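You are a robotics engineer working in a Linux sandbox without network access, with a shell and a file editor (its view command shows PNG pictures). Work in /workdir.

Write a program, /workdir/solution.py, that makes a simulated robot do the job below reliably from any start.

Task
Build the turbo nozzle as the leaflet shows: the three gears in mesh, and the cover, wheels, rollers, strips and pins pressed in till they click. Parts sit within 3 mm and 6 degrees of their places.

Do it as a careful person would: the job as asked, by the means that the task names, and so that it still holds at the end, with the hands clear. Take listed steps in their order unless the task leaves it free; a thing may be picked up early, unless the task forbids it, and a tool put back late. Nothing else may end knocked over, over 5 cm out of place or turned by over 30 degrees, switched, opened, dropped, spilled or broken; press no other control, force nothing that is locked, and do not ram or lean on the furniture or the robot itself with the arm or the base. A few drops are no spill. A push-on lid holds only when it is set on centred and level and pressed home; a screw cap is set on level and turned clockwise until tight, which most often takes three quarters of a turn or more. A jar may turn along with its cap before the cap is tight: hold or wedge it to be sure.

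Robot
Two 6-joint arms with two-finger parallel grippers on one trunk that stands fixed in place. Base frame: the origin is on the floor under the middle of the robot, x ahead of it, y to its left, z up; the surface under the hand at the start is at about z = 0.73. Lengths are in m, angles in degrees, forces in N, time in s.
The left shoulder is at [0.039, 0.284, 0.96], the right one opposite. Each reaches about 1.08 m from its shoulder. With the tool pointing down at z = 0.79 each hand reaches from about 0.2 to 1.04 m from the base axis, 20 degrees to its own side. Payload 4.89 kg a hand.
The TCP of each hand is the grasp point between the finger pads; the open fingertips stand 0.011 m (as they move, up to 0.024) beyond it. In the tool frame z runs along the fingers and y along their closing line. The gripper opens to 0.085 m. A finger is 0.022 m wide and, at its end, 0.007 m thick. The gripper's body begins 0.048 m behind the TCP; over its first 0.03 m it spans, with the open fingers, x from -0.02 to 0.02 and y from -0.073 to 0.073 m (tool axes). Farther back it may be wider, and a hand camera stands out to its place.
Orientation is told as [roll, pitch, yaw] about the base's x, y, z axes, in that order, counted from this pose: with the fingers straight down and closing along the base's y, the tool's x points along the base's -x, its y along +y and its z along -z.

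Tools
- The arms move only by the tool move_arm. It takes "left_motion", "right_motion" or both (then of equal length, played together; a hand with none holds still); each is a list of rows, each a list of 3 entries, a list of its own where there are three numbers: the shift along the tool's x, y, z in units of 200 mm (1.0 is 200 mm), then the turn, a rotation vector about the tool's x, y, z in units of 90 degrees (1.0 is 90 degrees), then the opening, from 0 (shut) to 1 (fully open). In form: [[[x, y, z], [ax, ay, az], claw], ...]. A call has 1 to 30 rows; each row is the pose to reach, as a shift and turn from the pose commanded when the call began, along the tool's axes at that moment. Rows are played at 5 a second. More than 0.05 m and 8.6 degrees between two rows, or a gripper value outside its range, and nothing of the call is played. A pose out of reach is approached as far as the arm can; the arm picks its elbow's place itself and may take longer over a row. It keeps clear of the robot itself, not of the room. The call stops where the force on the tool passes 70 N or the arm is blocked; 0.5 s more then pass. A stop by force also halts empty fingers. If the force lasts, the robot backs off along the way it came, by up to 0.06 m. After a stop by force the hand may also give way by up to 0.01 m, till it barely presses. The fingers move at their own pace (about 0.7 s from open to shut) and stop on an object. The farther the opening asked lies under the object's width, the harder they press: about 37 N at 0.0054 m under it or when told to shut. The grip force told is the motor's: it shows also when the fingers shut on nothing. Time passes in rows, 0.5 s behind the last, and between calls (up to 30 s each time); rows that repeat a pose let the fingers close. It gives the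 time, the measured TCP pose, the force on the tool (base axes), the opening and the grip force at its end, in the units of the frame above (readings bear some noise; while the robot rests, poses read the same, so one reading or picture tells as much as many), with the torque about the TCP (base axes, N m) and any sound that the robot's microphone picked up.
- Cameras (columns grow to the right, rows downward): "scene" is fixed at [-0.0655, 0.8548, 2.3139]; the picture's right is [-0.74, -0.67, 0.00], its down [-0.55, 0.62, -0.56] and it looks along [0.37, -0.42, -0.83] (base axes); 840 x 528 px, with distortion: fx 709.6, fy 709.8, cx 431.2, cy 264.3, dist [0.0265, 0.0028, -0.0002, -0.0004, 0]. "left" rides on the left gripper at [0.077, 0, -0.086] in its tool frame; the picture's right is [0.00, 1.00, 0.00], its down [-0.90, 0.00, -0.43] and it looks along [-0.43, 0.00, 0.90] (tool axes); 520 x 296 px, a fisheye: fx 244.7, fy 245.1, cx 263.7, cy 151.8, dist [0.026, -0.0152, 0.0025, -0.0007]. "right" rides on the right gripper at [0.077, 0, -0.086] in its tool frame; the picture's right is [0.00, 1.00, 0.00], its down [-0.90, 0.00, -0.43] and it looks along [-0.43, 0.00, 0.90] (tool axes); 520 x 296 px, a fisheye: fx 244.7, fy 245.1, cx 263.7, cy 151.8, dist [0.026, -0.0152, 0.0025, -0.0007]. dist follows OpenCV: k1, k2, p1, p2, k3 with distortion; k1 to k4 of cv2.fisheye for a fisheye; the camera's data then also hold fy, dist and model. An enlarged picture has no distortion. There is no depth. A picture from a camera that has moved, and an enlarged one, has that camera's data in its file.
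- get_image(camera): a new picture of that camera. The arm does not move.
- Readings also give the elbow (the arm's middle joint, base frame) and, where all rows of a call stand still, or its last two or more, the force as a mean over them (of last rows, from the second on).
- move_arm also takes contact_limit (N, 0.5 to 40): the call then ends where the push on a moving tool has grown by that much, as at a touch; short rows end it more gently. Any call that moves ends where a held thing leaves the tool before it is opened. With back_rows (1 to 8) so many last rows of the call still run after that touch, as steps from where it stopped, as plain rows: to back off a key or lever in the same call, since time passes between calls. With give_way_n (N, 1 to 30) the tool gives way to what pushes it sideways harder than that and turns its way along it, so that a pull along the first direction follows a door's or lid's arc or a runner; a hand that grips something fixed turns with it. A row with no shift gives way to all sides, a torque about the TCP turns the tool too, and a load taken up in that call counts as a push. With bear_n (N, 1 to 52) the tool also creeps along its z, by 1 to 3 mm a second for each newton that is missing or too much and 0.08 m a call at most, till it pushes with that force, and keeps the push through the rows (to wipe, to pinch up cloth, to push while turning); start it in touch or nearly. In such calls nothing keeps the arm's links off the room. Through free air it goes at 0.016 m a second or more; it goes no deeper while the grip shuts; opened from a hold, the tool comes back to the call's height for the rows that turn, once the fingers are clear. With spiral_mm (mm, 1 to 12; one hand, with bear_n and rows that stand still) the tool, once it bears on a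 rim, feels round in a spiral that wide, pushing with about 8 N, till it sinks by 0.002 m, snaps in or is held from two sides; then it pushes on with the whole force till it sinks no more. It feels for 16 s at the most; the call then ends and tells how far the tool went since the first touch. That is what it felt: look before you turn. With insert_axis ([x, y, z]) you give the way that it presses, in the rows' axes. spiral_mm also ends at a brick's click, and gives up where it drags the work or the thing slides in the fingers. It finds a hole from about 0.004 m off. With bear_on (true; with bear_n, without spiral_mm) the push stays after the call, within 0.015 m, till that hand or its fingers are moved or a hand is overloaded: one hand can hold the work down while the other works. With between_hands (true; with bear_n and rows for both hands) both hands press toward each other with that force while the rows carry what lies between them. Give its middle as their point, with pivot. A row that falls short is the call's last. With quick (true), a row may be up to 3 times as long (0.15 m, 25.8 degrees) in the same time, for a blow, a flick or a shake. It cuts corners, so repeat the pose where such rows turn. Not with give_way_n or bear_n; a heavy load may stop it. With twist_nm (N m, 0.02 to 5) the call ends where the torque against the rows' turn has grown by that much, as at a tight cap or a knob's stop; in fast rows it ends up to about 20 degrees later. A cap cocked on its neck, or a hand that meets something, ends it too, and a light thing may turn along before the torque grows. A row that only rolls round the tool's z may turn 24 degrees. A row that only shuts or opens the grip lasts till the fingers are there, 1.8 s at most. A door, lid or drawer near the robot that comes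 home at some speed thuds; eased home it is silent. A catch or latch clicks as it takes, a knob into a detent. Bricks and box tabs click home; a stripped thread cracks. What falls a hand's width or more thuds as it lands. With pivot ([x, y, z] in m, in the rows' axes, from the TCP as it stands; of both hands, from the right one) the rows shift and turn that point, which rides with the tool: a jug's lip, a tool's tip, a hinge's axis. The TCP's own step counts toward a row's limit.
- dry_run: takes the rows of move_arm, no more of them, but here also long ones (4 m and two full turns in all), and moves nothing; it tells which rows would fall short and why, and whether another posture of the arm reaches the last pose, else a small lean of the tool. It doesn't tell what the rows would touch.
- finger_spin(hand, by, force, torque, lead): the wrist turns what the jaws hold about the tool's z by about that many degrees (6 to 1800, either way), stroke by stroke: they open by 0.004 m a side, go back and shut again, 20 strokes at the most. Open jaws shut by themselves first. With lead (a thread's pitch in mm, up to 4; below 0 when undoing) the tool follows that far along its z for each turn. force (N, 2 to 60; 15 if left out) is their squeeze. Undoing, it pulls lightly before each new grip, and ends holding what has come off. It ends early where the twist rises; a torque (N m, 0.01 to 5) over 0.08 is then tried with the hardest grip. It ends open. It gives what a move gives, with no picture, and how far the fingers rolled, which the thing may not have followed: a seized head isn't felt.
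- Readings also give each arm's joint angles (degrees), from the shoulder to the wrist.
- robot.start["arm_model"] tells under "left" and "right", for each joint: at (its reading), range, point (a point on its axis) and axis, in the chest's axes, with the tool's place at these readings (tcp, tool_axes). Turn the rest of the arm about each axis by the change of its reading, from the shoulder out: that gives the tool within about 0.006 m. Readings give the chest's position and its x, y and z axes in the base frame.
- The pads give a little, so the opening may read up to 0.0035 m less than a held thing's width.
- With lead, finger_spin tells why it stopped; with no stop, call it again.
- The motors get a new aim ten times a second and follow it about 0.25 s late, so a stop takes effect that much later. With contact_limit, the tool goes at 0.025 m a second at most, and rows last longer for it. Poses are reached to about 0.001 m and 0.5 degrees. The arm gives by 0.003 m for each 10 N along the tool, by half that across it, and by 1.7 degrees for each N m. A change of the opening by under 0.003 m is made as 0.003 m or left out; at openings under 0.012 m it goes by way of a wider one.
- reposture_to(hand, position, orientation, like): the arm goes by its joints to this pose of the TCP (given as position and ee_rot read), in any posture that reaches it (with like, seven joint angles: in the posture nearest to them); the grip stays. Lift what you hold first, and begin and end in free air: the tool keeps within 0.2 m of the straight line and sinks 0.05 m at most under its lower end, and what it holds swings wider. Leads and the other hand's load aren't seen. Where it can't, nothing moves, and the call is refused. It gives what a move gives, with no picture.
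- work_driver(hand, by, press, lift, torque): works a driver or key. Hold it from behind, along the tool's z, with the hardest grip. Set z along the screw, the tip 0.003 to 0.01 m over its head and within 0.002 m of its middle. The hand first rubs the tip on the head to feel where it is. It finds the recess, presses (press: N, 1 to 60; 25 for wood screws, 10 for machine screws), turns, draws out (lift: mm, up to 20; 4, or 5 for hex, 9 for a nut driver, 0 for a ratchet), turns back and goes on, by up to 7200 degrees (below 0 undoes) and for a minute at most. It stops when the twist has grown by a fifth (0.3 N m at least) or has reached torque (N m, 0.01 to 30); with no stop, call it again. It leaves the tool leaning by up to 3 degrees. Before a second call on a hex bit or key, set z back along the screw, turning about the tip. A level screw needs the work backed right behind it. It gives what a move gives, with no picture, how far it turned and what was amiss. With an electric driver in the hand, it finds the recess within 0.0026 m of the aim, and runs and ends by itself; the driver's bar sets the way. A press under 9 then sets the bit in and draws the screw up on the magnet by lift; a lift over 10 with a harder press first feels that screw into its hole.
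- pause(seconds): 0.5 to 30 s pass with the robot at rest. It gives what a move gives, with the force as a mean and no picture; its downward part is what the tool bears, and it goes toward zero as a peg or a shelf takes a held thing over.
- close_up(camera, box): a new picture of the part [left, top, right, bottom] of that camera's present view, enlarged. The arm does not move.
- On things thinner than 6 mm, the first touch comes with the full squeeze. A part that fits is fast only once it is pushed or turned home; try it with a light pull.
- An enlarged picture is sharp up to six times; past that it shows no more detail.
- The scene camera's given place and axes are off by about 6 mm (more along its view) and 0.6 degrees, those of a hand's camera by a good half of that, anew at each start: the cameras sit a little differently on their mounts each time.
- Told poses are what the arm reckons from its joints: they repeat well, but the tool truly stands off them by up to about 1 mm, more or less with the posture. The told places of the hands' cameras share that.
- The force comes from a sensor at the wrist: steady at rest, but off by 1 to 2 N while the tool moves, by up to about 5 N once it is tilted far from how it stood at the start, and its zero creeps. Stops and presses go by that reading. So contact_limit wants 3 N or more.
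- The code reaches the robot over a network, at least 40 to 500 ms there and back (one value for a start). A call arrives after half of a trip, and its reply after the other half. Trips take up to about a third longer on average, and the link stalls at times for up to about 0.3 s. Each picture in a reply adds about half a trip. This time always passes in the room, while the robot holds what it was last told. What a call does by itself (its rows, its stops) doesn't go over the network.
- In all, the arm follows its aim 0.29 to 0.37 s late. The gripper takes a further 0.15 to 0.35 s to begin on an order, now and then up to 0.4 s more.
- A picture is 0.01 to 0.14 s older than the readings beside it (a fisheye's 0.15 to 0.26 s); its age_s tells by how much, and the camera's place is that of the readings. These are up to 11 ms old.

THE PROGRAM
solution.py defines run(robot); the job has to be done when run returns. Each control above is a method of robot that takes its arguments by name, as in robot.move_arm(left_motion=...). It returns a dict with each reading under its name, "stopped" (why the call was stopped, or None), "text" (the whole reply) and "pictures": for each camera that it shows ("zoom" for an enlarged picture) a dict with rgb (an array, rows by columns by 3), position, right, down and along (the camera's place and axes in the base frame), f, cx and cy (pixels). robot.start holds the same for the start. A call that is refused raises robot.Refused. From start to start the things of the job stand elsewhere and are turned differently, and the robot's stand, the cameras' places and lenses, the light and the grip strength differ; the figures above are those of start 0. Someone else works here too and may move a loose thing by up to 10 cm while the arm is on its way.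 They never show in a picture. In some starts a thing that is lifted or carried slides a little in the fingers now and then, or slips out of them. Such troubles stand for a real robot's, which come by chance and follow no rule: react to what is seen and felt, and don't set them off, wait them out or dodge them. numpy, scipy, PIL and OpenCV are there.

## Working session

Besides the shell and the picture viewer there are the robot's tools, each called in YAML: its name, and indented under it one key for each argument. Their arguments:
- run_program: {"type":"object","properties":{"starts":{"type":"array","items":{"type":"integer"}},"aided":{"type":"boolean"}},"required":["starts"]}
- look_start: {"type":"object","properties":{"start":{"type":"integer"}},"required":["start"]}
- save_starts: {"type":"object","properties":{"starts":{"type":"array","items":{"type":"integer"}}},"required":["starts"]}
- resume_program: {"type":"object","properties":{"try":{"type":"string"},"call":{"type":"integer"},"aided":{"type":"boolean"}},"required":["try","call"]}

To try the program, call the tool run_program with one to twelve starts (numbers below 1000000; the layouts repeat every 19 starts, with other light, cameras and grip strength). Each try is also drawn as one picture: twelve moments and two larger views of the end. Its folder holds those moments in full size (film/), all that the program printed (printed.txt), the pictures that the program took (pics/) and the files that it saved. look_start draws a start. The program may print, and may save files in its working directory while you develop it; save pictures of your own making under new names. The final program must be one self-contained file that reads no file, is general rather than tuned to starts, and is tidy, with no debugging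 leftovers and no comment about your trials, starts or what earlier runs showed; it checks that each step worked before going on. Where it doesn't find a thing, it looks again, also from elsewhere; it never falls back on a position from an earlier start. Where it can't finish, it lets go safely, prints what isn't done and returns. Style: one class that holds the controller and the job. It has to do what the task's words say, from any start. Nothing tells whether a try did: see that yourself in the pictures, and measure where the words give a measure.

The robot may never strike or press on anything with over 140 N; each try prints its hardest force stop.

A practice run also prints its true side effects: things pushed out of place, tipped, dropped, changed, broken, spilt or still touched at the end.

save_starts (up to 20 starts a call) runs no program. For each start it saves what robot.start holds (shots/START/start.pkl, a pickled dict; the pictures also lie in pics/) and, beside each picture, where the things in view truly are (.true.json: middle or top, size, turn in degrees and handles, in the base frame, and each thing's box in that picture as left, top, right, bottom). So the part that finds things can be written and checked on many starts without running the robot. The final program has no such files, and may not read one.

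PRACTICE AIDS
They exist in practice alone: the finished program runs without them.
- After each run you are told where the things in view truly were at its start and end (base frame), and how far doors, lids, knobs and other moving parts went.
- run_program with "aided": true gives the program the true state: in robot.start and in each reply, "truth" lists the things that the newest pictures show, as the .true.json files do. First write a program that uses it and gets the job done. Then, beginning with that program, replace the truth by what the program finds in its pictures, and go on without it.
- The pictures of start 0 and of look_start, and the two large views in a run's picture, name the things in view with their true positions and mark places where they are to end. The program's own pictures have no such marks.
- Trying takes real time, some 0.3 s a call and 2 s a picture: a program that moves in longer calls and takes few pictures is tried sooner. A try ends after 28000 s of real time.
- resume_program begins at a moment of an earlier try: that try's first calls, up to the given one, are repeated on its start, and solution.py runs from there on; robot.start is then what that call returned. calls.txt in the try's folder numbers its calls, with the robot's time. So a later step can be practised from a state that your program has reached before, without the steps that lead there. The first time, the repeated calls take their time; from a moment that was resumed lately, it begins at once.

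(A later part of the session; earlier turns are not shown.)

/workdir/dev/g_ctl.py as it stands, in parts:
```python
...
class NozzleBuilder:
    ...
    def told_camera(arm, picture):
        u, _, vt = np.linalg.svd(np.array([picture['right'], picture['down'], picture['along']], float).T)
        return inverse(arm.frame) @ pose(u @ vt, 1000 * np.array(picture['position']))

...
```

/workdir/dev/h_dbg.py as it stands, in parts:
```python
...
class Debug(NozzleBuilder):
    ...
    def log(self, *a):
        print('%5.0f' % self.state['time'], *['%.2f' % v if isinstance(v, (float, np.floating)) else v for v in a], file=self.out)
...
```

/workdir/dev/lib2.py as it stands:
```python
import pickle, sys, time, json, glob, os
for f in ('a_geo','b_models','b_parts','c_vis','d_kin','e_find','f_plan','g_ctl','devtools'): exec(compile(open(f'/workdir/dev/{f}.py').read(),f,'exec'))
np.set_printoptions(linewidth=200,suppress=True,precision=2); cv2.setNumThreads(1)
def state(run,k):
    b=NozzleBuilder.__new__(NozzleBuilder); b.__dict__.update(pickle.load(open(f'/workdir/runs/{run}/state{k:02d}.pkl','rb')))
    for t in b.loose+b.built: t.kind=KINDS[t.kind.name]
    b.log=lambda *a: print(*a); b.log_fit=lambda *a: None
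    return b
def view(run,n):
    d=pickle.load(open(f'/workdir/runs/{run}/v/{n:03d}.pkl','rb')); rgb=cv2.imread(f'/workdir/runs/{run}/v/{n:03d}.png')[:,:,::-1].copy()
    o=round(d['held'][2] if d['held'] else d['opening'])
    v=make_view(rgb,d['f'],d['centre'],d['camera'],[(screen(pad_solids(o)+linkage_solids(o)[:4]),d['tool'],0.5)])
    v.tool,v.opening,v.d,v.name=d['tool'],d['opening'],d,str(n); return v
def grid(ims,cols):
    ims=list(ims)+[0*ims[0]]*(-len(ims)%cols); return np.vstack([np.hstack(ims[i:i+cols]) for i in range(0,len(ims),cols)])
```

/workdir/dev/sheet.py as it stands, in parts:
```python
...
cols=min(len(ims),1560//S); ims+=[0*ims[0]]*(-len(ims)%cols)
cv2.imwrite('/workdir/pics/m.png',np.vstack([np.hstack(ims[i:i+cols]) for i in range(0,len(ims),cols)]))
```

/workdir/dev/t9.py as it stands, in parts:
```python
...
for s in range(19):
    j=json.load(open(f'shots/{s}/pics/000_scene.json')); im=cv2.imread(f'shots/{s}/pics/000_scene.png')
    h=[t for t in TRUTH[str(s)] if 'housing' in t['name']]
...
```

```bash
cd /workdir; cat dev/c_vis.py dev/e_find.py
```

```text
# ---------------------------------------------------------------- matching shapes to pictures

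def project(view, points):
    q = (points - view.camera[:3, 3]) @ view.camera[:3, :3]
    return view.f * q[..., :2] / np.maximum(q[..., 2:], 1.0) + view.centre


def sight_lines(view, pixels):
    pixels = np.asarray(pixels, float)
    q = np.concatenate([(pixels - view.centre) / view.f, np.ones(pixels.shape[:-1] + (1,))], -1)
    return q @ view.camera[:3, :3].T


def on_level(view, pixels, height):
    rays = sight_lines(view, pixels)
    return view.camera[:3, 3] + rays * (height - view.camera[2, 3]) / np.minimum(rays[..., 2:], -1e-3)


def in_picture(view, pixels, border=4):
    return np.all((pixels > border) & (pixels < np.array(view.rgb.shape[1::-1]) - 1 - border), -1)


def visible_lines(model, T, view):
    """The contour points of a placed shape that the view can see, in the shape's frame."""
    eye = carry(inverse(T), view.camera[:3, 3])
    points, tangents = contours(model, eye)
    keep = in_picture(view, project(view, carry(T, points)))
    keep &= np.abs(np.sum(tangents * unit(points - eye), 1)) < 0.95
    points, tangents = points[keep], tangents[keep]
    keep = ~hidden(model, points, eye)
    points, tangents = points[keep], tangents[keep]
    for other, place, margin in view.screens:
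        if other is not model:
            back = inverse(place)
            keep = ~hidden(other, carry(back @ T, points), carry(back, view.camera[:3, 3]), margin)
            points, tangents = points[keep], tangents[keep]
    return points, tangents


def drawn_lines(view, T, points, tangents):
    """Where contour points fall in the picture, and the picture's normals of their lines."""
    pixels = project(view, carry(T, points))
    ahead = unit(project(view, carry(T, points + 0.2 * tangents)) - pixels)
    return pixels, np.c_[-ahead[:, 1], ahead[:, 0]]


def edge_offsets(view, pixels, normals, reach):
    """For each point the offset along its normal to the likeliest edge, and how clear that edge is."""
    steps = np.arange(-int(reach) - 3, int(reach) + 4)
    sideways = np.c_[normals[:, 1], -normals[:, 0]]
    line = pixels[:, None] + steps[:, None] * normals[:, None]
    samples = sum(cv2.remap(view.smooth, (line + k * sideways[:, None]).astype(np.float32), None,
                            cv2.INTER_LINEAR, borderMode=cv2.BORDER_REPLICATE) for k in (-3, -1, 1, 3)) / 4
    slope = np.linalg.norm(samples[:, 2:] - samples[:, :-2], axis=-1) / 2
    left, middle, right = slope[:, :-2], slope[:, 1:-1], slope[:, 2:]
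    clear = np.clip(middle / view.grain - 1, 0, None) * (middle >= left) * (middle >= right)
    clear = clear / (clear + 2)
    best = np.argmax(clear * np.exp(-0.7 * (steps[2:-2] / reach) ** 2), 1)
    left, middle, right, clear = (a[np.arange(len(best)), best] for a in (left, middle, right, clear))
    return steps[2:-2][best] + np.clip(0.5 * (right - left) / (2 * middle - left - right + 1e-6), -0.5, 0.5), clear


def pixel_motion(view, T, points, normals):
    """How far each contour point moves along its normal for a step of the pose, in pixels."""
    world = carry(T, points)
    q = (world - view.camera[:3, 3]) @ view.camera[:3, :3]
    gain = view.f / q[:, 2:] * np.c_[normals, -np.sum(normals * q[:, :2], 1) / q[:, 2]] @ view.camera[:3, :3].T
    return np.c_[gain, np.radians(np.cross(world - T[:3, 3], gain))]


def refine(model, T, views, reaches, slack=(10, 10, 10, 20, 20, 20), anchor=None):
    """Pull a placed shape onto the edges in the views. Reaches are search widths in mm, coarse to fine;
    slack tells how far (mm, degrees) the pose is likely to lie from the anchor."""
    anchor = T if anchor is None else anchor
    prior = np.diag(1 / np.square(slack)) if np.ndim(slack) == 1 else slack
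    weight, matched, total = prior, 0.0, 0
    for reach in reaches:
        seen = [(view, *visible_lines(model, T, view)) for view in views]
        seen = [item for item in seen if len(item[1]) > 3]
        for _ in range(2):
            rows, matched, total = [], 0.0, 0
            for view, points, tangents in seen:
                scale = view.f / np.linalg.norm(carry(T, points.mean(0)) - view.camera[:3, 3])
                width = max(reach * scale, 2.0)
                pixels, normals = drawn_lines(view, T, points, tangents)
                offsets, clear = edge_offsets(view, pixels, normals, width)
                rows.append(np.c_[pixel_motion(view, T, points, normals) / width, offsets / width,
                                  clear * min(width, 4.0) ** 2 / 2])
                matched += np.sum(clear * np.exp(-0.5 * (offsets / max(0.3 * scale, 1.2)) ** 2))
                total += len(points)
            if not rows:
                break
            rows = np.vstack(rows)
            motion, offsets, clear = rows[:, :6], rows[:, 6], rows[:, 7]
            step = np.zeros(6)
            for spread in (0.7, 0.4, 0.3):
                trust = clear / (1 + ((offsets - motion @ step) / spread) ** 2) ** 2
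                weight = (motion.T * trust) @ motion + prior
                step = np.linalg.solve(weight, (motion.T * trust) @ offsets + prior @ difference(T, anchor))
            T = nudged(T, step)
    return Record(T=T, weight=weight - prior, matched=matched, total=total, share=matched / max(total, 1))


def edge_maps(view, blur):
    """How clearly an edge of each of eight directions passes near each pixel."""
    blur = round(blur * 2) / 2
    if blur not in view.maps:
        dx, dy = (cv2.Sobel(view.smooth, cv2.CV_32F, *d, scale=0.125) for d in ((1, 0), (0, 1)))
        xx, yy, xy = (np.einsum('ijk,ijk->ij', a, b) for a, b in ((dx, dx), (dy, dy), (dx, dy)))
        xx, yy, xy = (cv2.GaussianBlur(a, (0, 0), 1.0) for a in (xx, yy, xy))
        strength = np.sqrt(np.hypot(xx - yy, 2 * xy))
        clear = np.clip(strength / view.grain - 1, 0, None)
        clear = clear / (clear + 2) * (strength > 0.8 * cv2.dilate(strength, np.ones((3, 3))))
        heading = np.arctan2(2 * xy, xx - yy)
        size = 2 * int(blur / 2) + 1
        maps = [cv2.dilate(clear * np.maximum(np.cos(heading - k * np.pi / 4), 0) ** 3, np.ones((size, size)))
                for k in range(8)]
        view.maps[blur] = np.stack([cv2.GaussianBlur(m.astype(np.float32), (0, 0), blur / 2) for m in maps])
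    return view.maps[blur]


def slide_scores(view, pixels, normals, shifts, blur):
    """The edge support of drawn lines for each of some shifts in the picture."""
    maps = edge_maps(view, blur)
    bins = np.rint(np.arctan2(normals[:, 1], normals[:, 0]) * 8 / np.pi).astype(int) % 8
    height, width = maps.shape[1:]
    columns = np.clip(np.rint(pixels[:, 0]).astype(int) + shifts[:, :1], 0, width - 1)
    rows = np.clip(np.rint(pixels[:, 1]).astype(int) + shifts[:, 1:], 0, height - 1)
    return maps.ravel()[(bins * height + rows) * width + columns].sum(1)


def square_of_shifts(reach, step):
    ticks = np.rint(np.arange(-np.ceil(reach / step), np.ceil(reach / step) + 1) * step).astype(int)
    return np.stack(np.meshgrid(ticks, ticks), -1).reshape(-1, 2)


def slide(model, T, view, reach):
    """The placed shape, moved across the view by up to reach mm to where it meets the most edges."""
    points, tangents = visible_lines(model, T, view)
    if len(points) < 4:
        return T
    every = 1 + len(points) // 700
    depth = (carry(T, points.mean(0)) - view.camera[:3, 3]) @ view.camera[:3, 2]
    step = max(1.0, reach * view.f / depth / 14)
    shifts = square_of_shifts(reach * view.f / depth, step)
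    scores = slide_scores(view, *drawn_lines(view, T, points[::every], tangents[::every]), shifts, max(2.0, step))
    return shift(view.camera[:3, :2] @ shifts[np.argmax(scores)] * depth / view.f) @ T


def make_view(rgb, f, centre, camera, screens=()):
    smooth = cv2.GaussianBlur(np.sqrt(rgb.astype(np.float32) + 4) * 24, (0, 0), 0.9)
    grain = np.percentile(np.linalg.norm(smooth[::3, 2::3][:, :150] - smooth[::3, 0::3][:, :150], axis=-1), 30)
    return Record(rgb=rgb, smooth=smooth, grain=max(0.7, 0.9 * grain), f=f, centre=np.array(centre, float),
                  camera=camera, screens=list(screens), maps={})


def camera_offset(views):
    """From pictures of the fingertips, in the tool's frame: the pose in which the pads appear, and how well they fit."""
    ticks = np.arange(-11, 11.1, 0.6, dtype=np.float32)
    offsets = np.stack(np.meshgrid(ticks, ticks, ticks), -1).reshape(-1, 3)
    pads = [shape(pad_solids(view.opening), 1.0) for view in views]
    view = views[len(views) // 2]
    points, tangents = (a[::4] for a in visible_lines(pads[len(views) // 2], np.eye(4), view))
    normals = drawn_lines(view, np.eye(4), points, tangents)[1]
    bins = np.rint(np.arctan2(normals[:, 1], normals[:, 0]) * 8 / np.pi).astype(int) % 8
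    scores = 0
    for point, direction in zip(points, bins):
        pixels = np.clip(np.rint(project(view, point + offsets)).astype(int), 0, np.array(view.rgb.shape[1::-1]) - 1)
        scores = scores + edge_maps(view, 2.5)[direction, pixels[:, 1], pixels[:, 0]]
    T = shift(offsets[np.argmax(scores)])
    fits = [refine(pad, T, [view], (0.6, 0.4, 0.3, 0.3), (5, 5, 5, 0.4, 0.4, 0.4)) for pad, view in zip(pads, views)]
    weight = np.diag([0, 0, 0, 1, 1, 1]) / 0.3 ** 2 + sum(fit.weight for fit in fits)
    pull = sum(fit.weight @ difference(T, fit.T) for fit in fits)
    return nudged(T, np.linalg.solve(weight + 1e-6 * np.eye(6), pull)), min(fit.share for fit in fits)


# ---------------------------------------------------------------- finding parts by their paint
# A paint is a range of log(red / green) and log(blue / green), both counted from the board's grey,
# and a range of log brightness counted from the bare surface nearby.

PAINTS = {'red': ((0.62, 9), (-0.35, 0.3), (-9, 9)), 'orange': ((0.42, 0.8), (-9, -0.38), (-9, 9)),
          'yellow': ((0.0, 0.36), (-9, -0.7), (-9, 9)), 'blue': ((-9, -0.32), (0.38, 9), (-9, 9)),
          'glass': ((-0.45, -0.16), (0.05, 0.34), (-0.6, 9)), 'black': ((-0.11, 0.06), (-0.02, 0.17), (-9, -0.62)),
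          'grey': ((-0.11, -0.01), (0.05, 0.16), (-0.62, 9)), 'white': ((-0.08, 0.07), (-0.09, 0.07), (0.1, 9))}
WOOD = np.array([0.17, -0.29, -0.15])
SHRINK = 2
SURE, LIKELY = 0.95, 0.62


def tints(view):
    """Log red / green, log blue / green and log green of a picture, at reduced size."""
    small = cv2.resize(view.rgb.astype(np.float32), None, fx=1 / SHRINK, fy=1 / SHRINK, interpolation=cv2.INTER_AREA)
    red, green, blue = cv2.split(np.log(cv2.GaussianBlur(small, (0, 0), 0.8) + 1))
    return np.dstack([red - green, blue - green, green])


def small_pixels(view):
    rows, columns = np.indices(np.array(view.rgb.shape[:2]) // SHRINK)
    return (np.dstack([columns, rows]) + 0.5) * SHRINK - 0.5


def on_board(points, margin=0.0):
    return (points[..., 0] > BOARD_X[0] - margin) & (points[..., 0] < BOARD_X[1] + margin) & \
        (np.abs(points[..., 1]) < BOARD_Y[1] + margin)


def level_at(points):
    return np.where(on_board(points), 0.0, TABLE_LEVEL)


def pixels_per_mm(view, point):
    return view.f / max((point - view.camera[:3, 3]) @ view.camera[:3, 2], 1.0)


def stencil(view, solids, T, corner=(0, 0), cell=SHRINK, size=None):
    """The area that placed solids cover in the view, on a grid of cells that starts at a corner."""
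    mask = np.zeros(np.array(view.rgb.shape[:2]) // SHRINK if size is None else size[::-1], np.uint8)
    for solid in solids:
        pixels = np.clip((project(view, carry(T, solid.corners)) - corner + 0.5) / cell - 0.5, -4000, 4000)
        cv2.fillConvexPoly(mask, cv2.convexHull(np.rint(pixels * 8).astype(np.int32)), 1, cv2.LINE_8, 3)
    return mask


def grown(mask, cells):
    return cv2.dilate(mask.astype(np.uint8), cv2.getStructuringElement(cv2.MORPH_ELLIPSE, (2 * int(cells) + 1,) * 2))


def backdrop(light, bare, size):
    """The brightness of a bare surface around each pixel, leaving out what stands out from it."""
    small = [cv2.resize(a.astype(np.float32), None, fx=0.25, fy=0.25, interpolation=cv2.INTER_NEAREST) for a in (light, bare)]
    level = usual = np.median(light[bare]) if bare.mean() > 0.01 else np.percentile(light, 80)
    for spread in (0.3, 0.12, 0.08):
        weight = small[1] / (1 + ((small[0] - level) / spread) ** 4)
        total, count = (cv2.GaussianBlur(a, (0, 0), size / 4) for a in (weight * small[0], weight))
        level = (total + 0.003 * usual) / (count + 0.003)
    return cv2.resize(level, light.shape[::-1])


def paint_view(view, grey, blocked):
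    """Add to a view a mask for each paint; blocked marks the pixels that show known things."""
    tint = tints(view) - np.r_[grey, 0].astype(np.float32)
    pixels = small_pixels(view)
    scale = pixels_per_mm(view, on_level(view, np.array(view.rgb.shape[1::-1]) / 2, 0)) / SHRINK
    over_board = on_board(on_level(view, pixels, 0), 1.5)
    over_table = ~over_board & ~on_board(on_level(view, pixels, TABLE_LEVEL), 1.5)
    board = (np.abs(tint[..., :2]).max(-1) < 0.06) & over_board & ~blocked
    wood = (np.abs(tint[..., :2] - WOOD[:2]).max(-1) < 0.1) & over_table & ~blocked
    tint[..., 2] -= np.where(over_board, backdrop(tint[..., 2], board, 16 * scale),
                             backdrop(tint[..., 2], wood, 16 * scale) - WOOD[2])
    view.paints = {name: cv2.inRange(tint, *(tuple(float(v) for v in ends) for ends in zip(*ranges))) > 0
                   for name, ranges in PAINTS.items()}
    plain = over_table & (np.abs(tint[..., :2] + (0, 0.02)).max(-1) < 0.1)
    view.paints['white'] = (view.paints['white'] & over_board) | (plain & (tint[..., 2] > -0.55))
    view.paints['black'] |= plain & (tint[..., 2] < -0.3)
    view.blocked, view.scale = blocked, scale
    return view


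def paint_of(view, kind):
    return np.any([view.paints[name] for name in kind.paints], 0) & ~view.blocked


def paint_scores(view, kind, T, shifts):
    """For each shift in the picture: the painted share of the part's area less that of a band around it."""
    cell = max(1.0, kind.radius ** 0.5 / 2.6 * pixels_per_mm(view, T[:3, 3]))
    pixels = project(view, carry(T, kind.model.corners))
    corner = pixels.min(0) - 3 * cell
    size = np.minimum((pixels.max(0) - corner) / cell + 4, 200).astype(int)
    inside = stencil(view, kind.model.solids, T, corner, cell, size)
    if kind.name not in view.maps:
        seen = np.pad(np.dstack([paint_of(view, kind), ~view.blocked]).astype(np.float32), ((1, 1), (1, 1), (0, 0)))
        view.maps[kind.name] = seen
    seen, shares = view.maps[kind.name], []
    for mask in (inside, grown(inside, 2) - inside):
        spots = (np.argwhere(mask)[:, ::-1] + 0.5) * cell + corner - 0.5
        spots = spots[::1 + len(spots) // 150]
        columns, rows = (np.clip(((spots[:, i] + shifts[:, i:i + 1] + 0.5) // SHRINK).astype(int) + 1, 0,
                                 seen.shape[1 - i] - 1) for i in (0, 1))
        painted, counted = seen.reshape(-1, 2)[rows * seen.shape[1] + columns].sum(1).T
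        shares.append(painted / np.maximum(counted, 0.6 * len(spots) + 1e-6))
    return shares[0] - shares[1]


def resting_pose(kind, R, spot):
    """The part, turned by R, standing on the surface under a spot."""
    T = pose(R, spot - R @ kind.middle)
    corners = carry(T, kind.model.corners)
    return shift(0, 0, np.max(level_at(corners) - corners[:, 2])) @ T


def guesses(view, kind, pixel, reach, rotations, count):
    """The best few poses for a part that shows within reach (mm) of a pixel."""
    found = []
    for R in rotations:
        T = resting_pose(kind, R, on_level(view, pixel, 5.0))
        T = resting_pose(kind, R, on_level(view, pixel, carry(T, kind.middle)[2]))
        scale = pixels_per_mm(view, T[:3, 3])
        step = max(1.0, kind.radius ** 0.5 / 3 * scale)
        shifts = square_of_shifts(reach * scale, max(2 * step, reach * scale / 6))
        best = shifts[np.argmax(paint_scores(view, kind, T, shifts))]
        shifts = best + square_of_shifts(max(3 * step, reach * scale / 6), step)
        scores = 0.6 * paint_scores(view, kind, T, shifts)
        points, tangents = visible_lines(kind.model, T, view)
        if len(points) > 8:
            every = 1 + len(points) // 120
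            pixels, normals = drawn_lines(view, T, points[::every], tangents[::every])
            scores += slide_scores(view, pixels, normals, shifts, max(2.0, min(1.5 * step, 8.0))) / len(pixels)
        middle = carry(T, kind.middle)
        moved = on_level(view, project(view, middle) + shifts[np.argmax(scores)], middle[2])
        found.append((scores.max(), shift(moved - middle) @ T))
    chosen = []
    for _, T in sorted(found, key=lambda item: -item[0]):
        if len(chosen) < count and all(apart(kind, T, other)[1] > 22 for other in chosen):
            chosen.append(T)
    return chosen


def apart(kind, A, B):
    """The distance and the least angle between two poses of a part."""
    turns = [A[:3, :3] @ twin for twin in kind.twins]
    if kind.turned:
        angle = min(angle_between(R[:, 1], B[:3, 1]) for R in turns)
    else:
        angle = min(np.degrees(np.arccos(np.clip((np.sum(R * B[:3, :3]) - 1) / 2, -1, 1))) for R in turns)
    return np.linalg.norm(A[:3, 3] - B[:3, 3]), angle


@lru_cache(maxsize=None)
def resting_rotations(name):
    kind = KINDS[name]
    rotations = []
    for rest in kind.rests:
        for yaw in np.arange(0, 360, 6 if kind.radius > 80 else 10 if kind.radius > 35 else 15):
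            T = pose(spin(Z, yaw) @ rest)
            if all(apart(kind, T, other)[1] > 5.5 for other in rotations):
                rotations.append(T)
    return [T[:3, :3] for T in rotations]


def deepened(kind, T, views):
    """The pose moved along the first view's line of sight to where the last view agrees best."""
    points, tangents = visible_lines(kind.model, T, views[-1])
    if len(views) < 2 or len(points) < 8:
        return T
    ray = unit(T[:3, 3] - views[0].camera[:3, 3])
    steps = np.arange(-24, 14.1, 1.5)
    shifts = project(views[-1], T[:3, 3] + steps[:, None] * ray) - project(views[-1], T[:3, 3])
    shifts = np.rint(shifts).astype(int)
    pixels, normals = drawn_lines(views[-1], T, points, tangents)
    scores = slide_scores(views[-1], pixels, normals, shifts, 5.0) / len(points)
    scores += 0.6 * paint_scores(views[-1], kind, T, shifts) - 0.003 * np.abs(steps)
    return shift(steps[np.argmax(scores)] * ray) @ T


def rated(kind, fit, views):
    """A finding with a score that tells how well its edges and its paint show."""
    still = np.zeros((1, 2), int)
    shown = np.mean([in_picture(view, project(view, carry(fit.T, kind.model.corners))).mean() for view in views])
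    paint = np.mean([paint_scores(view, kind, fit.T, still)[0] for view in views])
    corners = carry(fit.T, kind.model.corners)
    gap = np.min(corners[:, 2] - np.where(on_board(corners, -2), 0, TABLE_LEVEL))
    score = fit.share * (0.7 + 0.3 * shown) + 0.5 * paint - max(0.45 - paint, 0) - 0.04 * max(-gap - 2.5, 0)
    return Record(kind=kind, T=fit.T, score=score, share=fit.share, paint=paint, gap=gap, close=len(views) > 1)


def fitted(kind, T, views):
    coarse = kind.radius ** 0.5 / 1.6
    slack = (8, 8, 8, 20, 20, 20) if len(views) > 1 else (8, 8, 1.5, 6, 6, 20)
    return rated(kind, refine(kind.model, T, views, (coarse, 0.65 * coarse, 1.2, 0.7), slack), views)


def best_of(findings):
    return max(findings, key=lambda thing: thing.score)


def identify(kind, views, pixel, reach):
    """The best pose for a part of a kind near a pixel of the first view."""
    starts = guesses(views[0], kind, pixel, reach, resting_rotations(kind.name), 5 if len(views) > 1 else 2)
    if len(views) == 1:
        return best_of(fitted(kind, T, views) for T in starts)
    best = best_of(fitted(kind, T, views) for T in starts[:2] + [deepened(kind, T, views) for T in starts])
    lean = min(15.0, 500 / kind.radius)
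    starts = [nudged(best.T, np.r_[0, 0, 0, lean * axis]) for axis in (X, -X, Y, -Y, 0 * Z)]
    return best_of([best] + [fitted(kind, T, views) for T in starts])


def blobs(view, kind, free):
    """The pixels around which the kind's main paint gathers, the densest first."""
    size = kind.radius / 2.5
    density = cv2.GaussianBlur((view.paints[kind.paints[0]] & free).astype(np.float32), (0, 0), size * view.scale)
    span = 2 * int(size * view.scale) + 1
    peaks = np.argwhere((density >= cv2.dilate(density, np.ones((span, span)))) & (density > 1.3 / size))
    return [(peak[::-1] + 0.5) * SHRINK - 0.5 for peak in sorted(peaks, key=lambda peak: -density[tuple(peak)])[:5]]


def overlap(first, second):
    """Whether two findings claim the same room, as seen from above."""
    outlines = [cv2.convexHull(carry(thing.T, thing.kind.model.corners)[:, :2].astype(np.float32)) for thing in (first, second)]
    shared = cv2.intersectConvexConvex(*outlines)[0]
    return shared > 0.45 * min(cv2.contourArea(outline) for outline in outlines)


def search(view, kinds):
    """All parts of some kinds that show in a view."""
    found, free = [], ~view.blocked
    for kind in sorted(kinds, key=lambda kind: (kind.paints[0] in ('black', 'white'), -kind.radius)):
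        for pixel in blobs(view, kind, free):
            thing = identify(kind, [view], pixel, 6 + kind.radius / 4)
            if thing.score > LIKELY and thing.paint > 0.25:
                found.append(thing)
            if thing.score > SURE:
                free = free & (grown(stencil(view, kind.model.solids, thing.T), 2) == 0)
    return found


def leaflet_end(view, grey, side):
    """How far the leaflet reaches to one side, or None if its end doesn't show."""
    ys = side * np.arange(100.0, 330, 3)
    points = np.stack([along(1, ys, LEAFLET_FOOT + LEAFLET_SLOPE * h, TABLE_LEVEL + h) for h in (12, 30, 50, 70)])
    pixels = project(view, points)
    tint = cv2.remap(tints(view), ((pixels + 0.5) / SHRINK - 0.5).astype(np.float32), None, cv2.INTER_LINEAR)
    votes = np.where(tint[..., 1] - grey[1] > 0.6 * WOOD[1], 1, -1) * in_picture(view, pixels)
    tally = np.cumsum(votes.sum(0))
    end = np.argmax(tally)
    return ys[end] if min(tally[end], tally[end] - tally[-1]) > 10 else None


def dark_tray(view, blocked, height):
    """Rough poses for the housing: the largest dark patch in a view from above."""
    light = tints(view)[..., 2]
    dark = (light < np.percentile(light[~blocked], 70) - 0.6) & ~blocked
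    dark = cv2.morphologyEx(dark.astype(np.uint8), cv2.MORPH_CLOSE, np.ones((5, 5)))
    dark = cv2.morphologyEx(dark, cv2.MORPH_OPEN, np.ones((21, 21)))
    count, labels, stats, _ = cv2.connectedComponentsWithStats(dark)
    if count < 2:
        return []
    spots = on_level(view, small_pixels(view)[labels == 1 + np.argmax(stats[1:, 4])], height + 10)[:, :2]
    middle, (length, width), yaw = cv2.minAreaRect(spots.astype(np.float32))
    yaw = (yaw + 90 * (length > width) + 90) % 180 - 90
    return [pose(spin(Z, yaw + off), (*middle, height)) @ shift(-21, 0, 0) for off in (0, -4, 4, -8, 8)]
```

```bash
cd /workdir; ls shots/0 shots/0/pics; python3 -c "
import json
d=json.load(open('shots/0/pics/000_scene.true.json'))
print(type(d)); 
for t in (d if isinstance(d,list) else d.get('things',d)): print(str(t)[:200])
"; cat dev/t18.py; cat dev/devtools.py; sed -n 1,40p dev/lib.py
```

```text
shots/0:
pics
start.pkl

shots/0/pics:
000_left.json
000_left.png
000_left.true.json
000_right.json
000_right.png
000_right.true.json
000_scene.json
000_scene.png
000_scene.true.json
<class 'dict'>
{'name': 'white bearing block', 'centre': [0.587, 0.433, 0.759], 'size': [0.013, 0.026, 0.034], 'yaw': -54.0, 'tilt': 0, 'foot_top_z': [0.742, 0.776], 'box': [342, 359, 355, 371]}
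{'name': 'white bearing block', 'centre': [0.504, 0.358, 0.747], 'size': [0.013, 0.026, 0.034], 'yaw': -161.0, 'tilt': 0, 'foot_top_z': [0.73, 0.764], 'box': [390, 359, 400, 375]}
{'name': 'brush roll', 'centre': [0.925, 0.405, 0.746], 'size': [0.206, 0.034, 0.034], 'yaw': -78.0, 'tilt': 9, 'foot_top_z': [0.725, 0.767], 'box': [239, 252, 289, 313]}
{'name': 'idler gear', 'centre': [0.654, 0.344, 0.755], 'size': [0.019, 0.026, 0.026], 'yaw': 116.0, 'tilt': 9, 'foot_top_z': [0.74, 0.77], 'box': [350, 321, 361, 329]}
{'name': 'yellow turbine', 'centre': [0.69, 0.247, 0.764], 'size': [0.061, 0.04, 0.04], 'yaw': -90.0, 'tilt': 0, 'foot_top_z': [0.744, 0.784], 'box': [360, 281, 382, 302]}
{'name': 'nozzle sole', 'centre': [0.77, -0.195, 0.755], 'size': [0.269, 0.056, 0.026], 'yaw': -90.0, 'tilt': 0, 'foot_top_z': [0.742, 0.768], 'box': [448, 148, 493, 195]}
{'name': 'large rear wheel', 'centre': [0.782, 0.006, 0.753], 'size': [0.023, 0.038, 0.038], 'yaw': -157.0, 'tilt': 90, 'foot_top_z': [0.742, 0.765], 'box': [403, 211, 412, 223]}
{'name': 'small blue roller', 'centre': [0.64, -0.136, 0.751], 'size': [0.031, 0.018, 0.018], 'yaw': 40.0, 'tilt': 1, 'foot_top_z': [0.742, 0.76], 'box': [477, 211, 489, 218]}
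{'name': 'bristle strip', 'centre': [0.499, -0.011, 0.743], 'size': [0.07, 0.012, 0.034], 'yaw': -125.0, 'tilt': 104, 'foot_top_z': [0.727, 0.759], 'box': [480, 264, 507, 281]}
{'name': 'red lock pin', 'centre': [0.491, -0.165, 0.746], 'size': [0.018, 0.018, 0.032], 'yaw': 169.0, 'tilt': 180, 'foot_top_z': [0.73, 0.762], 'box': [528, 234, 535, 244]}
{'name': 'large rear wheel', 'centre': [0.661, -0.24, 0.753], 'size': [0.023, 0.038, 0.038], 'yaw': -157.0, 'tilt': 90, 'foot_top_z': [0.742, 0.765], 'box': [493, 183, 505, 194]}
{'name': 'small blue roller', 'centre': [0.599, -0.217, 0.751], 'size': [0.031, 0.018, 0.018], 'yaw': 95.0, 'tilt': 11, 'foot_top_z': [0.74, 0.761], 'box': [508, 200, 517, 209]}
{'name': 'bristle strip', 'centre': [0.582, -0.337, 0.748], 'size': [0.07, 0.012, 0.034], 'yaw': 94.0, 'tilt': 90, 'foot_top_z': [0.742, 0.754], 'box': [532, 173, 555, 195]}
{'name': 'red lock pin', 'centre': [0.649, -0.344, 0.751], 'size': [0.018, 0.018, 0.032], 'yaw': 58.0, 'tilt': 90, 'foot_top_z': [0.741, 0.761], 'box': [523, 168, 531, 176]}
{'name': 'clear turbine cover', 'centre': [0.511, 0.261, 0.755], 'size': [0.1, 0.052, 0.033], 'yaw': 167.0, 'tilt': 9, 'foot_top_z': [0.73, 0.78], 'box': [400, 313, 440, 360]}
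{'name': 'nozzle housing', 'centre': [0.639, 0.04, 0.763], 'size': [0.272, 0.2, 0.043], 'yaw': -90.0, 'tilt': 0, 'foot_top_z': [0.742, 0.785], 'box': [448, 236, 502, 278]}
exec(open('/workdir/dev/lib2.py').read())
j=json.load(open('shots/0/pics/000_scene.json')); C=told_camera(j)
for px in ((485,66),(146,332),(660,190),(497,72)):
    u=(np.array(px)-[j['cx'],j['cy']])/j['f']; u=u/(1+j['dist'][0]*(u@u)); r=C[:3,:3]@np.r_[u,1]; print(px,C[:3,3]+r*(730-C[2,3])/r[2])
for k,ns in ((10,(93,94)),(11,(115,116))):
    b=state('013_start0',k); arm=b.arms[1]; kind=KINDS['wheel']
    V=[b.painted(arm,view('013_start0',n)) for n in ns]
    th=identify(kind,V,np.array([260,260.]),15); b.loose=[t for t in b.loose if np.linalg.norm(t.T[:2,3]-th.T[:2,3])>15]
    p=b.plan(arm,th,kind.places[k-10])
    for T in (p.take.tool,b.raised(arm,p.put.tool)):
        s=posture(arm,arm.frame@T); print(T[:3,3],s.angles,s.spare); print(s.links)
import json, glob
def told_camera(j):
    R=np.array([j['right'],j['down'],j['along']],float).T
    u,_,vt=np.linalg.svd(R)
    return pose(u@vt,np.array(j['position'])*1000)
def load_view(path, fix=None):
    j=json.load(open(path+'.json')); rgb=cv2.imread(path+'.png')[:,:,::-1].copy()
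    C=told_camera(j)
    v=make_view(rgb,j['f'],(j['cx']+PIX0,j['cy']+PIX0),C if fix is None else C@fix); v.told=C; v.name=path.split('/')[-1]
    return v
PIX0=0.0
def overlay(view, items, k=2, gamma=0.65, crop=None):
    im=(255*(view.rgb[:,:,::-1]/255.0)**gamma).astype(np.uint8)
    im=cv2.resize(im,None,fx=k,fy=k,interpolation=cv2.INTER_CUBIC)
    cols=[(0,255,0),(0,0,255),(255,0,255),(255,255,0),(0,255,255)]
    for i,(m,T) in enumerate(items):
        p,t=visible_lines(m,T,view)
        if not len(p): continue
        px,n=drawn_lines(view,T,p,t)
        for a,b in zip(px,n):
            c=(a+0.5)*k-0.5; d=np.array([b[1],-b[0]])*1.5
            cv2.line(im,tuple(np.rint((c-d)*16).astype(int)),tuple(np.rint((c+d)*16).astype(int)),cols[i%5],1,cv2.LINE_AA,4)
    cv2.putText(im,getattr(view,'name',''),(3,14),0,0.5,(0,255,255),1)
    return im
import pickle, sys, time, json, glob, os
for f in ('a_geo','b_models','c_vis','d_kin','devtools'): exec(compile(open(f'/workdir/dev/{f}.py').read(),f,'exec'))
np.set_printoptions(linewidth=200,suppress=True,precision=2)
def rundir(st): return glob.glob(f'/workdir/runs/01[01]_start{st}')[0]
def lv(path,fix=None):
    v=load_view(path,fix); j=json.load(open(path+'.json')); v.tool=np.array(j['tool']); v.width=j['width']; v.hand=j['hand']; return v
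CAL=pickle.load(open('/workdir/dev/cal.pkl','rb'))
TRUTH=json.load(open('/workdir/dev/truth.json'))
def hv(path):
    """a view in the housing's frame"""
    path=path[:-4] if path.endswith('.png') else path
    run,name=path.split('/')[-2:]; F,H=CAL[run,name[0]]
    v=lv(path,F); v.camera=inverse(H)@v.camera; v.tool=inverse(H)@v.tool; v.H=H; v.run=run; v.start=int(run.split('start')[1]); return v
for f in ('b_parts','e_find','f_plan'): exec(compile(open(f'/workdir/dev/{f}.py').read(),f,'exec'))
cv2.setNumThreads(1)
KINDS={k.name:k for k in part_kinds()}
HOUSING=shape(housing_solids())
ENDS=pickle.load(open('/workdir/dev/ends.pkl','rb')) if os.path.exists('/workdir/dev/ends.pkl') else {}
def kind_of(t):
    for w in ('block','idler','cover','turbine','brush','roller','strip','wheel','sole','pin'):
        if w in t['name']: return [k for n,k in KINDS.items() if w in n][0]
GREY={}
def pv(path):
    v=hv(path); key=(v.run,v.hand)
    if key not in GREY:
        w=hv(f'/workdir/runs/{v.run}/{v.hand[0]}_h0'); P=on_level(w,small_pixels(w),0)
        m=on_board(P,-8)&((np.abs(P[...,1])>160)|(P[...,0]>115)); GREY[key]=np.median(tints(w)[m],0)[:2]
    px=small_pixels(v)[1::3,1::3]; LEAF=shape([leaflet_solid(ENDS.get(v.start%19,(-280,280)))],50); v.grey=GREY[key]
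    leaf=hidden(LEAF,on_level(v,px,TABLE_LEVEL).reshape(-1,3),v.camera[:3,3]).reshape(px.shape[:2])
    leaf=cv2.resize(leaf.astype(np.uint8),(260,260),interpolation=cv2.INTER_NEAREST)
    blocked=grown(leaf|stencil(v,pad_solids(v.width)+linkage_solids(round(v.width))[:4],v.tool)|stencil(v,HOUSING.solids,np.eye(4)),2)>0
    return paint_view(v,GREY[key],blocked)
COL=dict(red=(0,0,255),orange=(0,128,255),yellow=(0,255,255),blue=(255,0,0),glass=(255,255,0),black=(255,0,255),grey=(0,255,0),white=(255,255,255))
def paintpic(v):
    im=(cv2.resize(v.rgb[:,:,::-1],(260,260),interpolation=cv2.INTER_AREA)*0.6).astype(np.uint8)
    for n,c in COL.items(): im[v.paints[n]&~v.blocked]=c
    im[v.blocked]//=2
    return im
def grid(ims,cols):
    ims=list(ims)+[0*ims[0]]*(-len(ims)%cols); return np.vstack([np.hstack(ims[i:i+cols]) for i in range(0,len(ims),cols)])
```

```bash
cd /workdir; export OMP_NUM_THREADS=1; cat > dev/t19.py <<'E'
exec(open('/workdir/dev/lib2.py').read())
ims=[]
for s in range(19):
    j=json.load(open(f'shots/{s}/pics/000_scene.json')); C=told_camera(j); im=cv2.imread(f'shots/{s}/pics/000_scene.png')
    tr=json.load(open(f'shots/{s}/pics/000_scene.true.json')); tr=tr if isinstance(tr,list) else tr['things']
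    H=[t for t in tr if 'housing' in t['name']][0]; z=H['foot_top_z'][0]*1000-12
    xs=np.arange(1300,200,-5.0); ys=np.arange(900,-900,-5.0)
    P=np.stack(np.meshgrid(xs,ys,[z],indexing='ij'),-1)[:,:,0]
    q=(P-C[:3,3])@C[:3,:3]; u=q[...,:2]/q[...,2:]; r2=(u**2).sum(-1,keepdims=True); u=u*(1+j['dist'][0]*r2+j['dist'][1]*r2**2)
    px=(u*[j['f'],j.get('fy',j['f'])]+[j['cx'],j['cy']]).astype(np.float32)
    o=cv2.remap(im,px,None,cv2.INTER_LINEAR)
    t=np.log(o.astype(np.float32)+2); wood=(t[...,2]-t[...,0]>0.3)&(t[...,1]>4.3)
    hx,hy=H['centre'][0]*1000-48,H['centre'][1]*1000
    for y in (-700,-600,600,700): cv2.line(o,(int((900-y)/5),0),(int((900-y)/5),220),(0,0,255),1)
    for x in (400,1000): cv2.line(o,(0,int((1300-x)/5)),(360,int((1300-x)/5)),(255,0,0),1)
    cv2.putText(o,'%d: %d %d'%(s,hx,hy),(2,14),0,0.5,(0,255,255),1); ims.append(o)
cv2.imwrite('pics/m.png',grid(ims,4))
E
python3 dev/t19.py
```

```text
Traceback (most recent call last):
  File "/workdir/dev/t19.py", line 6, in <module>
    H=[t for t in tr if 'housing' in t['name']][0]; z=H['foot_top_z'][0]*1000-12
      ~~~~~~~~~~~~~~~~~~~~~~~~~~~~~~~~~~~~~~~~~^^^
IndexError: list index out of range
```

View /workdir/pics/m.png

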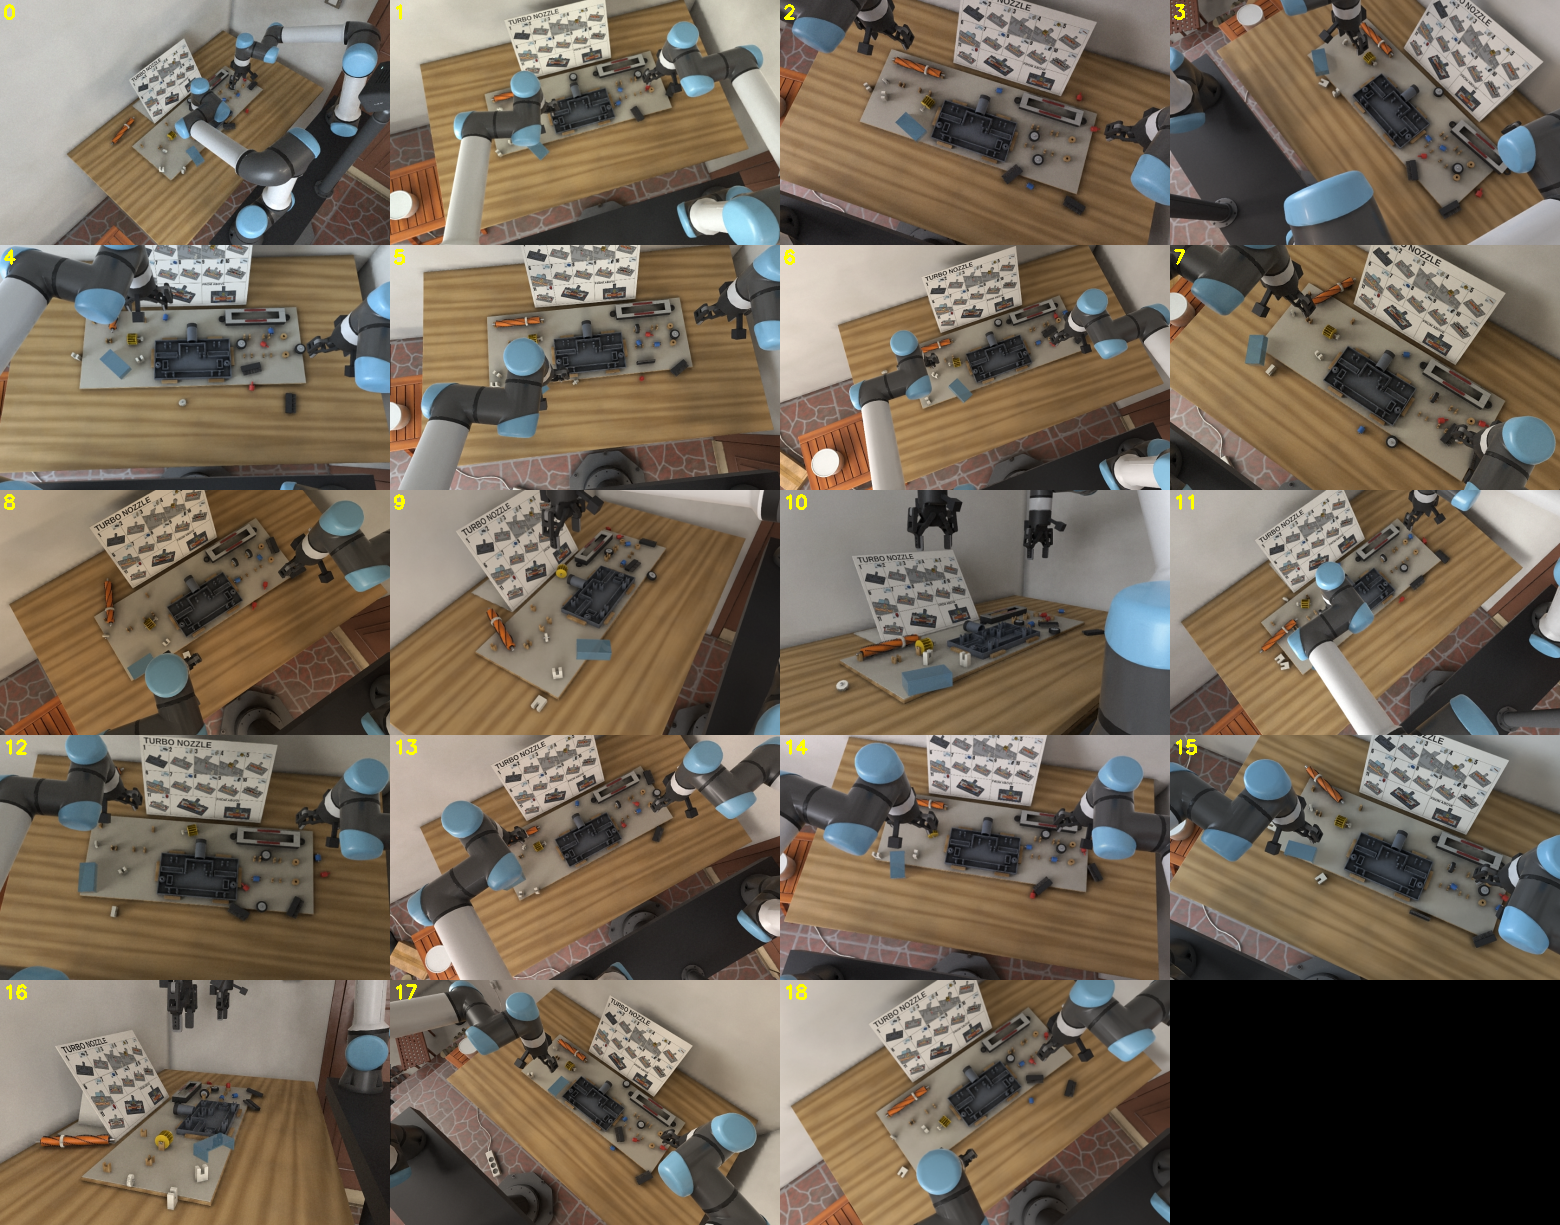

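```bash
cd /workdir; export OMP_NUM_THREADS=1; sed -i "s|tr=json.load(open(f'shots/{s}/pics/000_scene.true.json')); tr=tr if isinstance(tr,list) else tr\['things'\]|tr=sum([(lambda d: d if isinstance(d,list) else d['things'])(json.load(open(f))) for f in glob.glob(f'shots/{s}/pics/*.true.json')],[])|" dev/t19.py; python3 dev/t19.py
```

```text
Traceback (most recent call last):
  File "/workdir/dev/t19.py", line 6, in <module>
    H=[t for t in tr if 'housing' in t['name']][0]; z=H['foot_top_z'][0]*1000-12
      ~~~~~~~~~~~~~~~~~~~~~~~~~~~~~~~~~~~~~~~~~^^^
IndexError: list index out of range
```

View /workdir/pics/m.png

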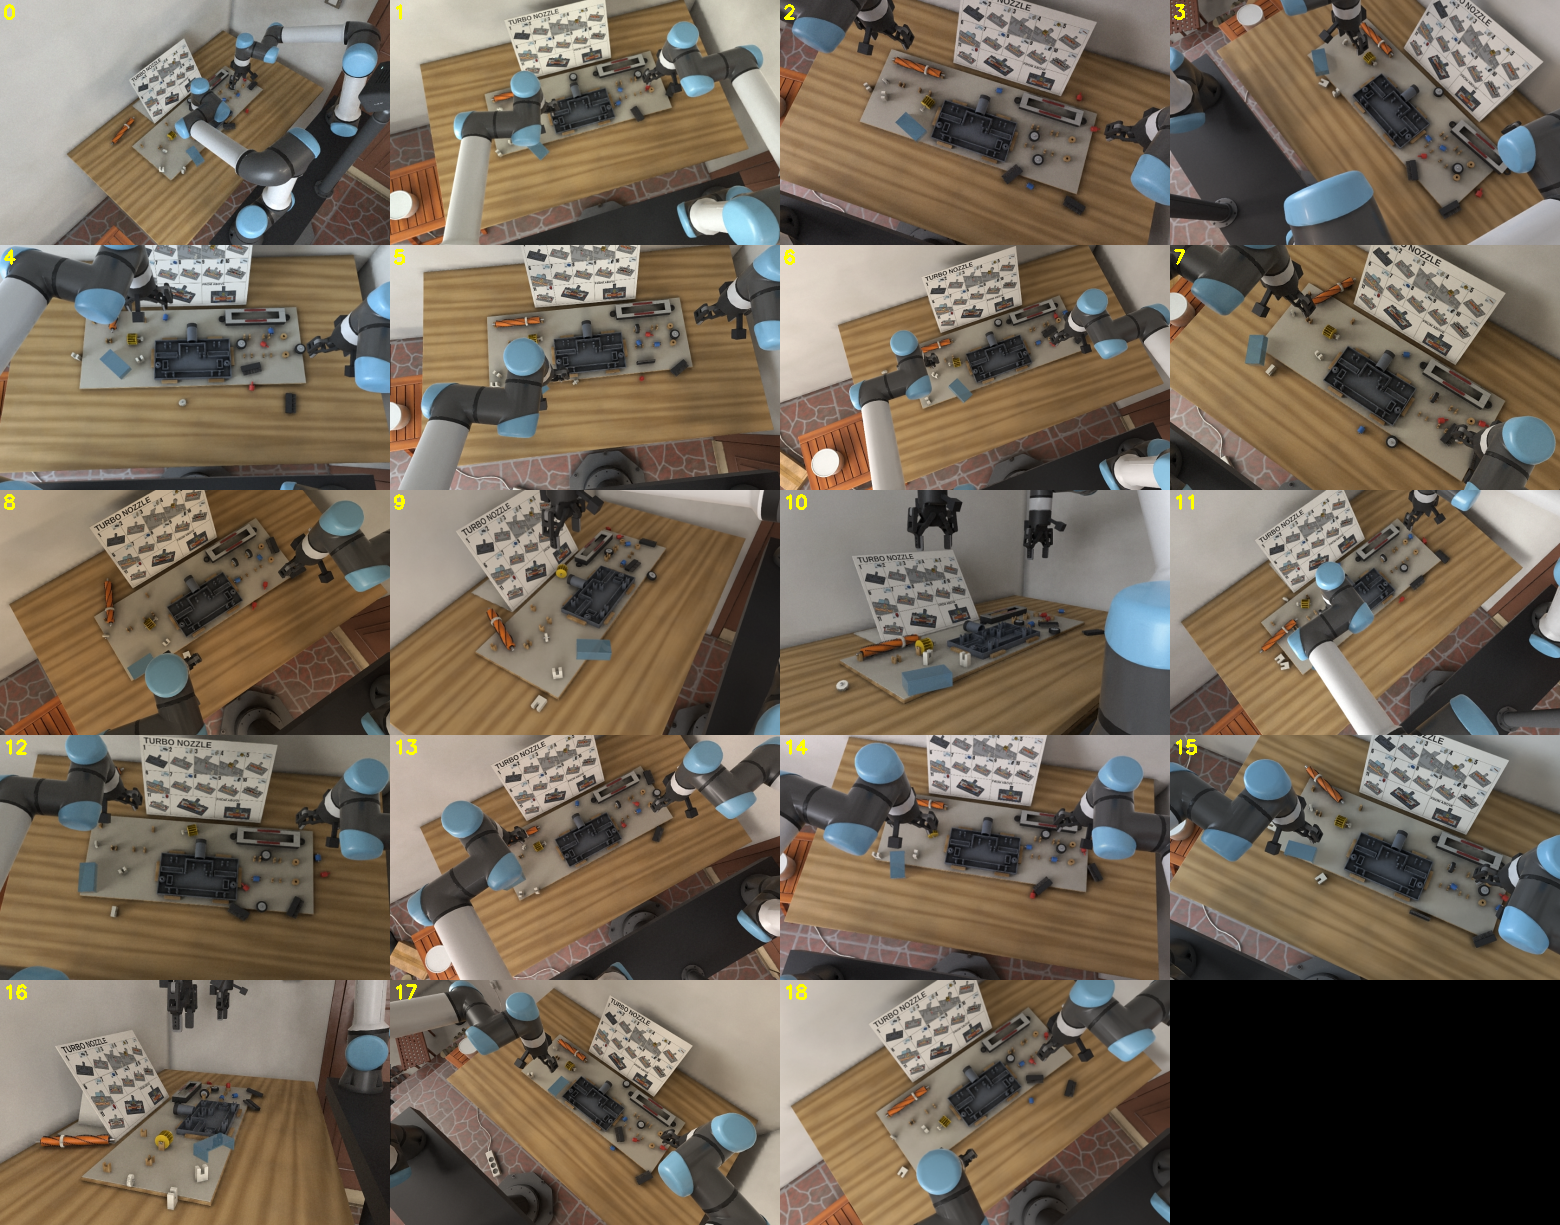

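```bash
cd /workdir; export OMP_NUM_THREADS=1; python3 - <<'E'
s=open('dev/t19.py').read()
s=s.replace("ims=[]","ims=[]; CAL=pickle.load(open('dev/cal.pkl','rb')); HH={int(k[0].split('start')[1]):v[1] for k,v in CAL.items()}")
import re
s='\n'.join(l for l in s.split('\n') if not l.strip().startswith('tr=') and not l.strip().startswith("H=[t") and not l.strip().startswith('hx,hy'))
s=s.replace("    xs=np.arange","    hx,hy,z=HH[s][:3,3]; z-=13\n    xs=np.arange")
open('dev/t19.py','w').write(s)
E
python3 dev/t19.py && echo ok
```

```text
Traceback (most recent call last):
  File "/workdir/dev/t19.py", line 5, in <module>
    hx,hy,z=HH[s][:3,3]; z-=13
            ~~^^^
KeyError: 17
```

```bash
cd /workdir; export OMP_NUM_THREADS=1; sed -i 's/HH\[s\]\[:3,3\]/HH.get(s,HH[0])[:3,3]/' dev/t19.py; python3 dev/t19.py && echo ok
```

```text
ok
```

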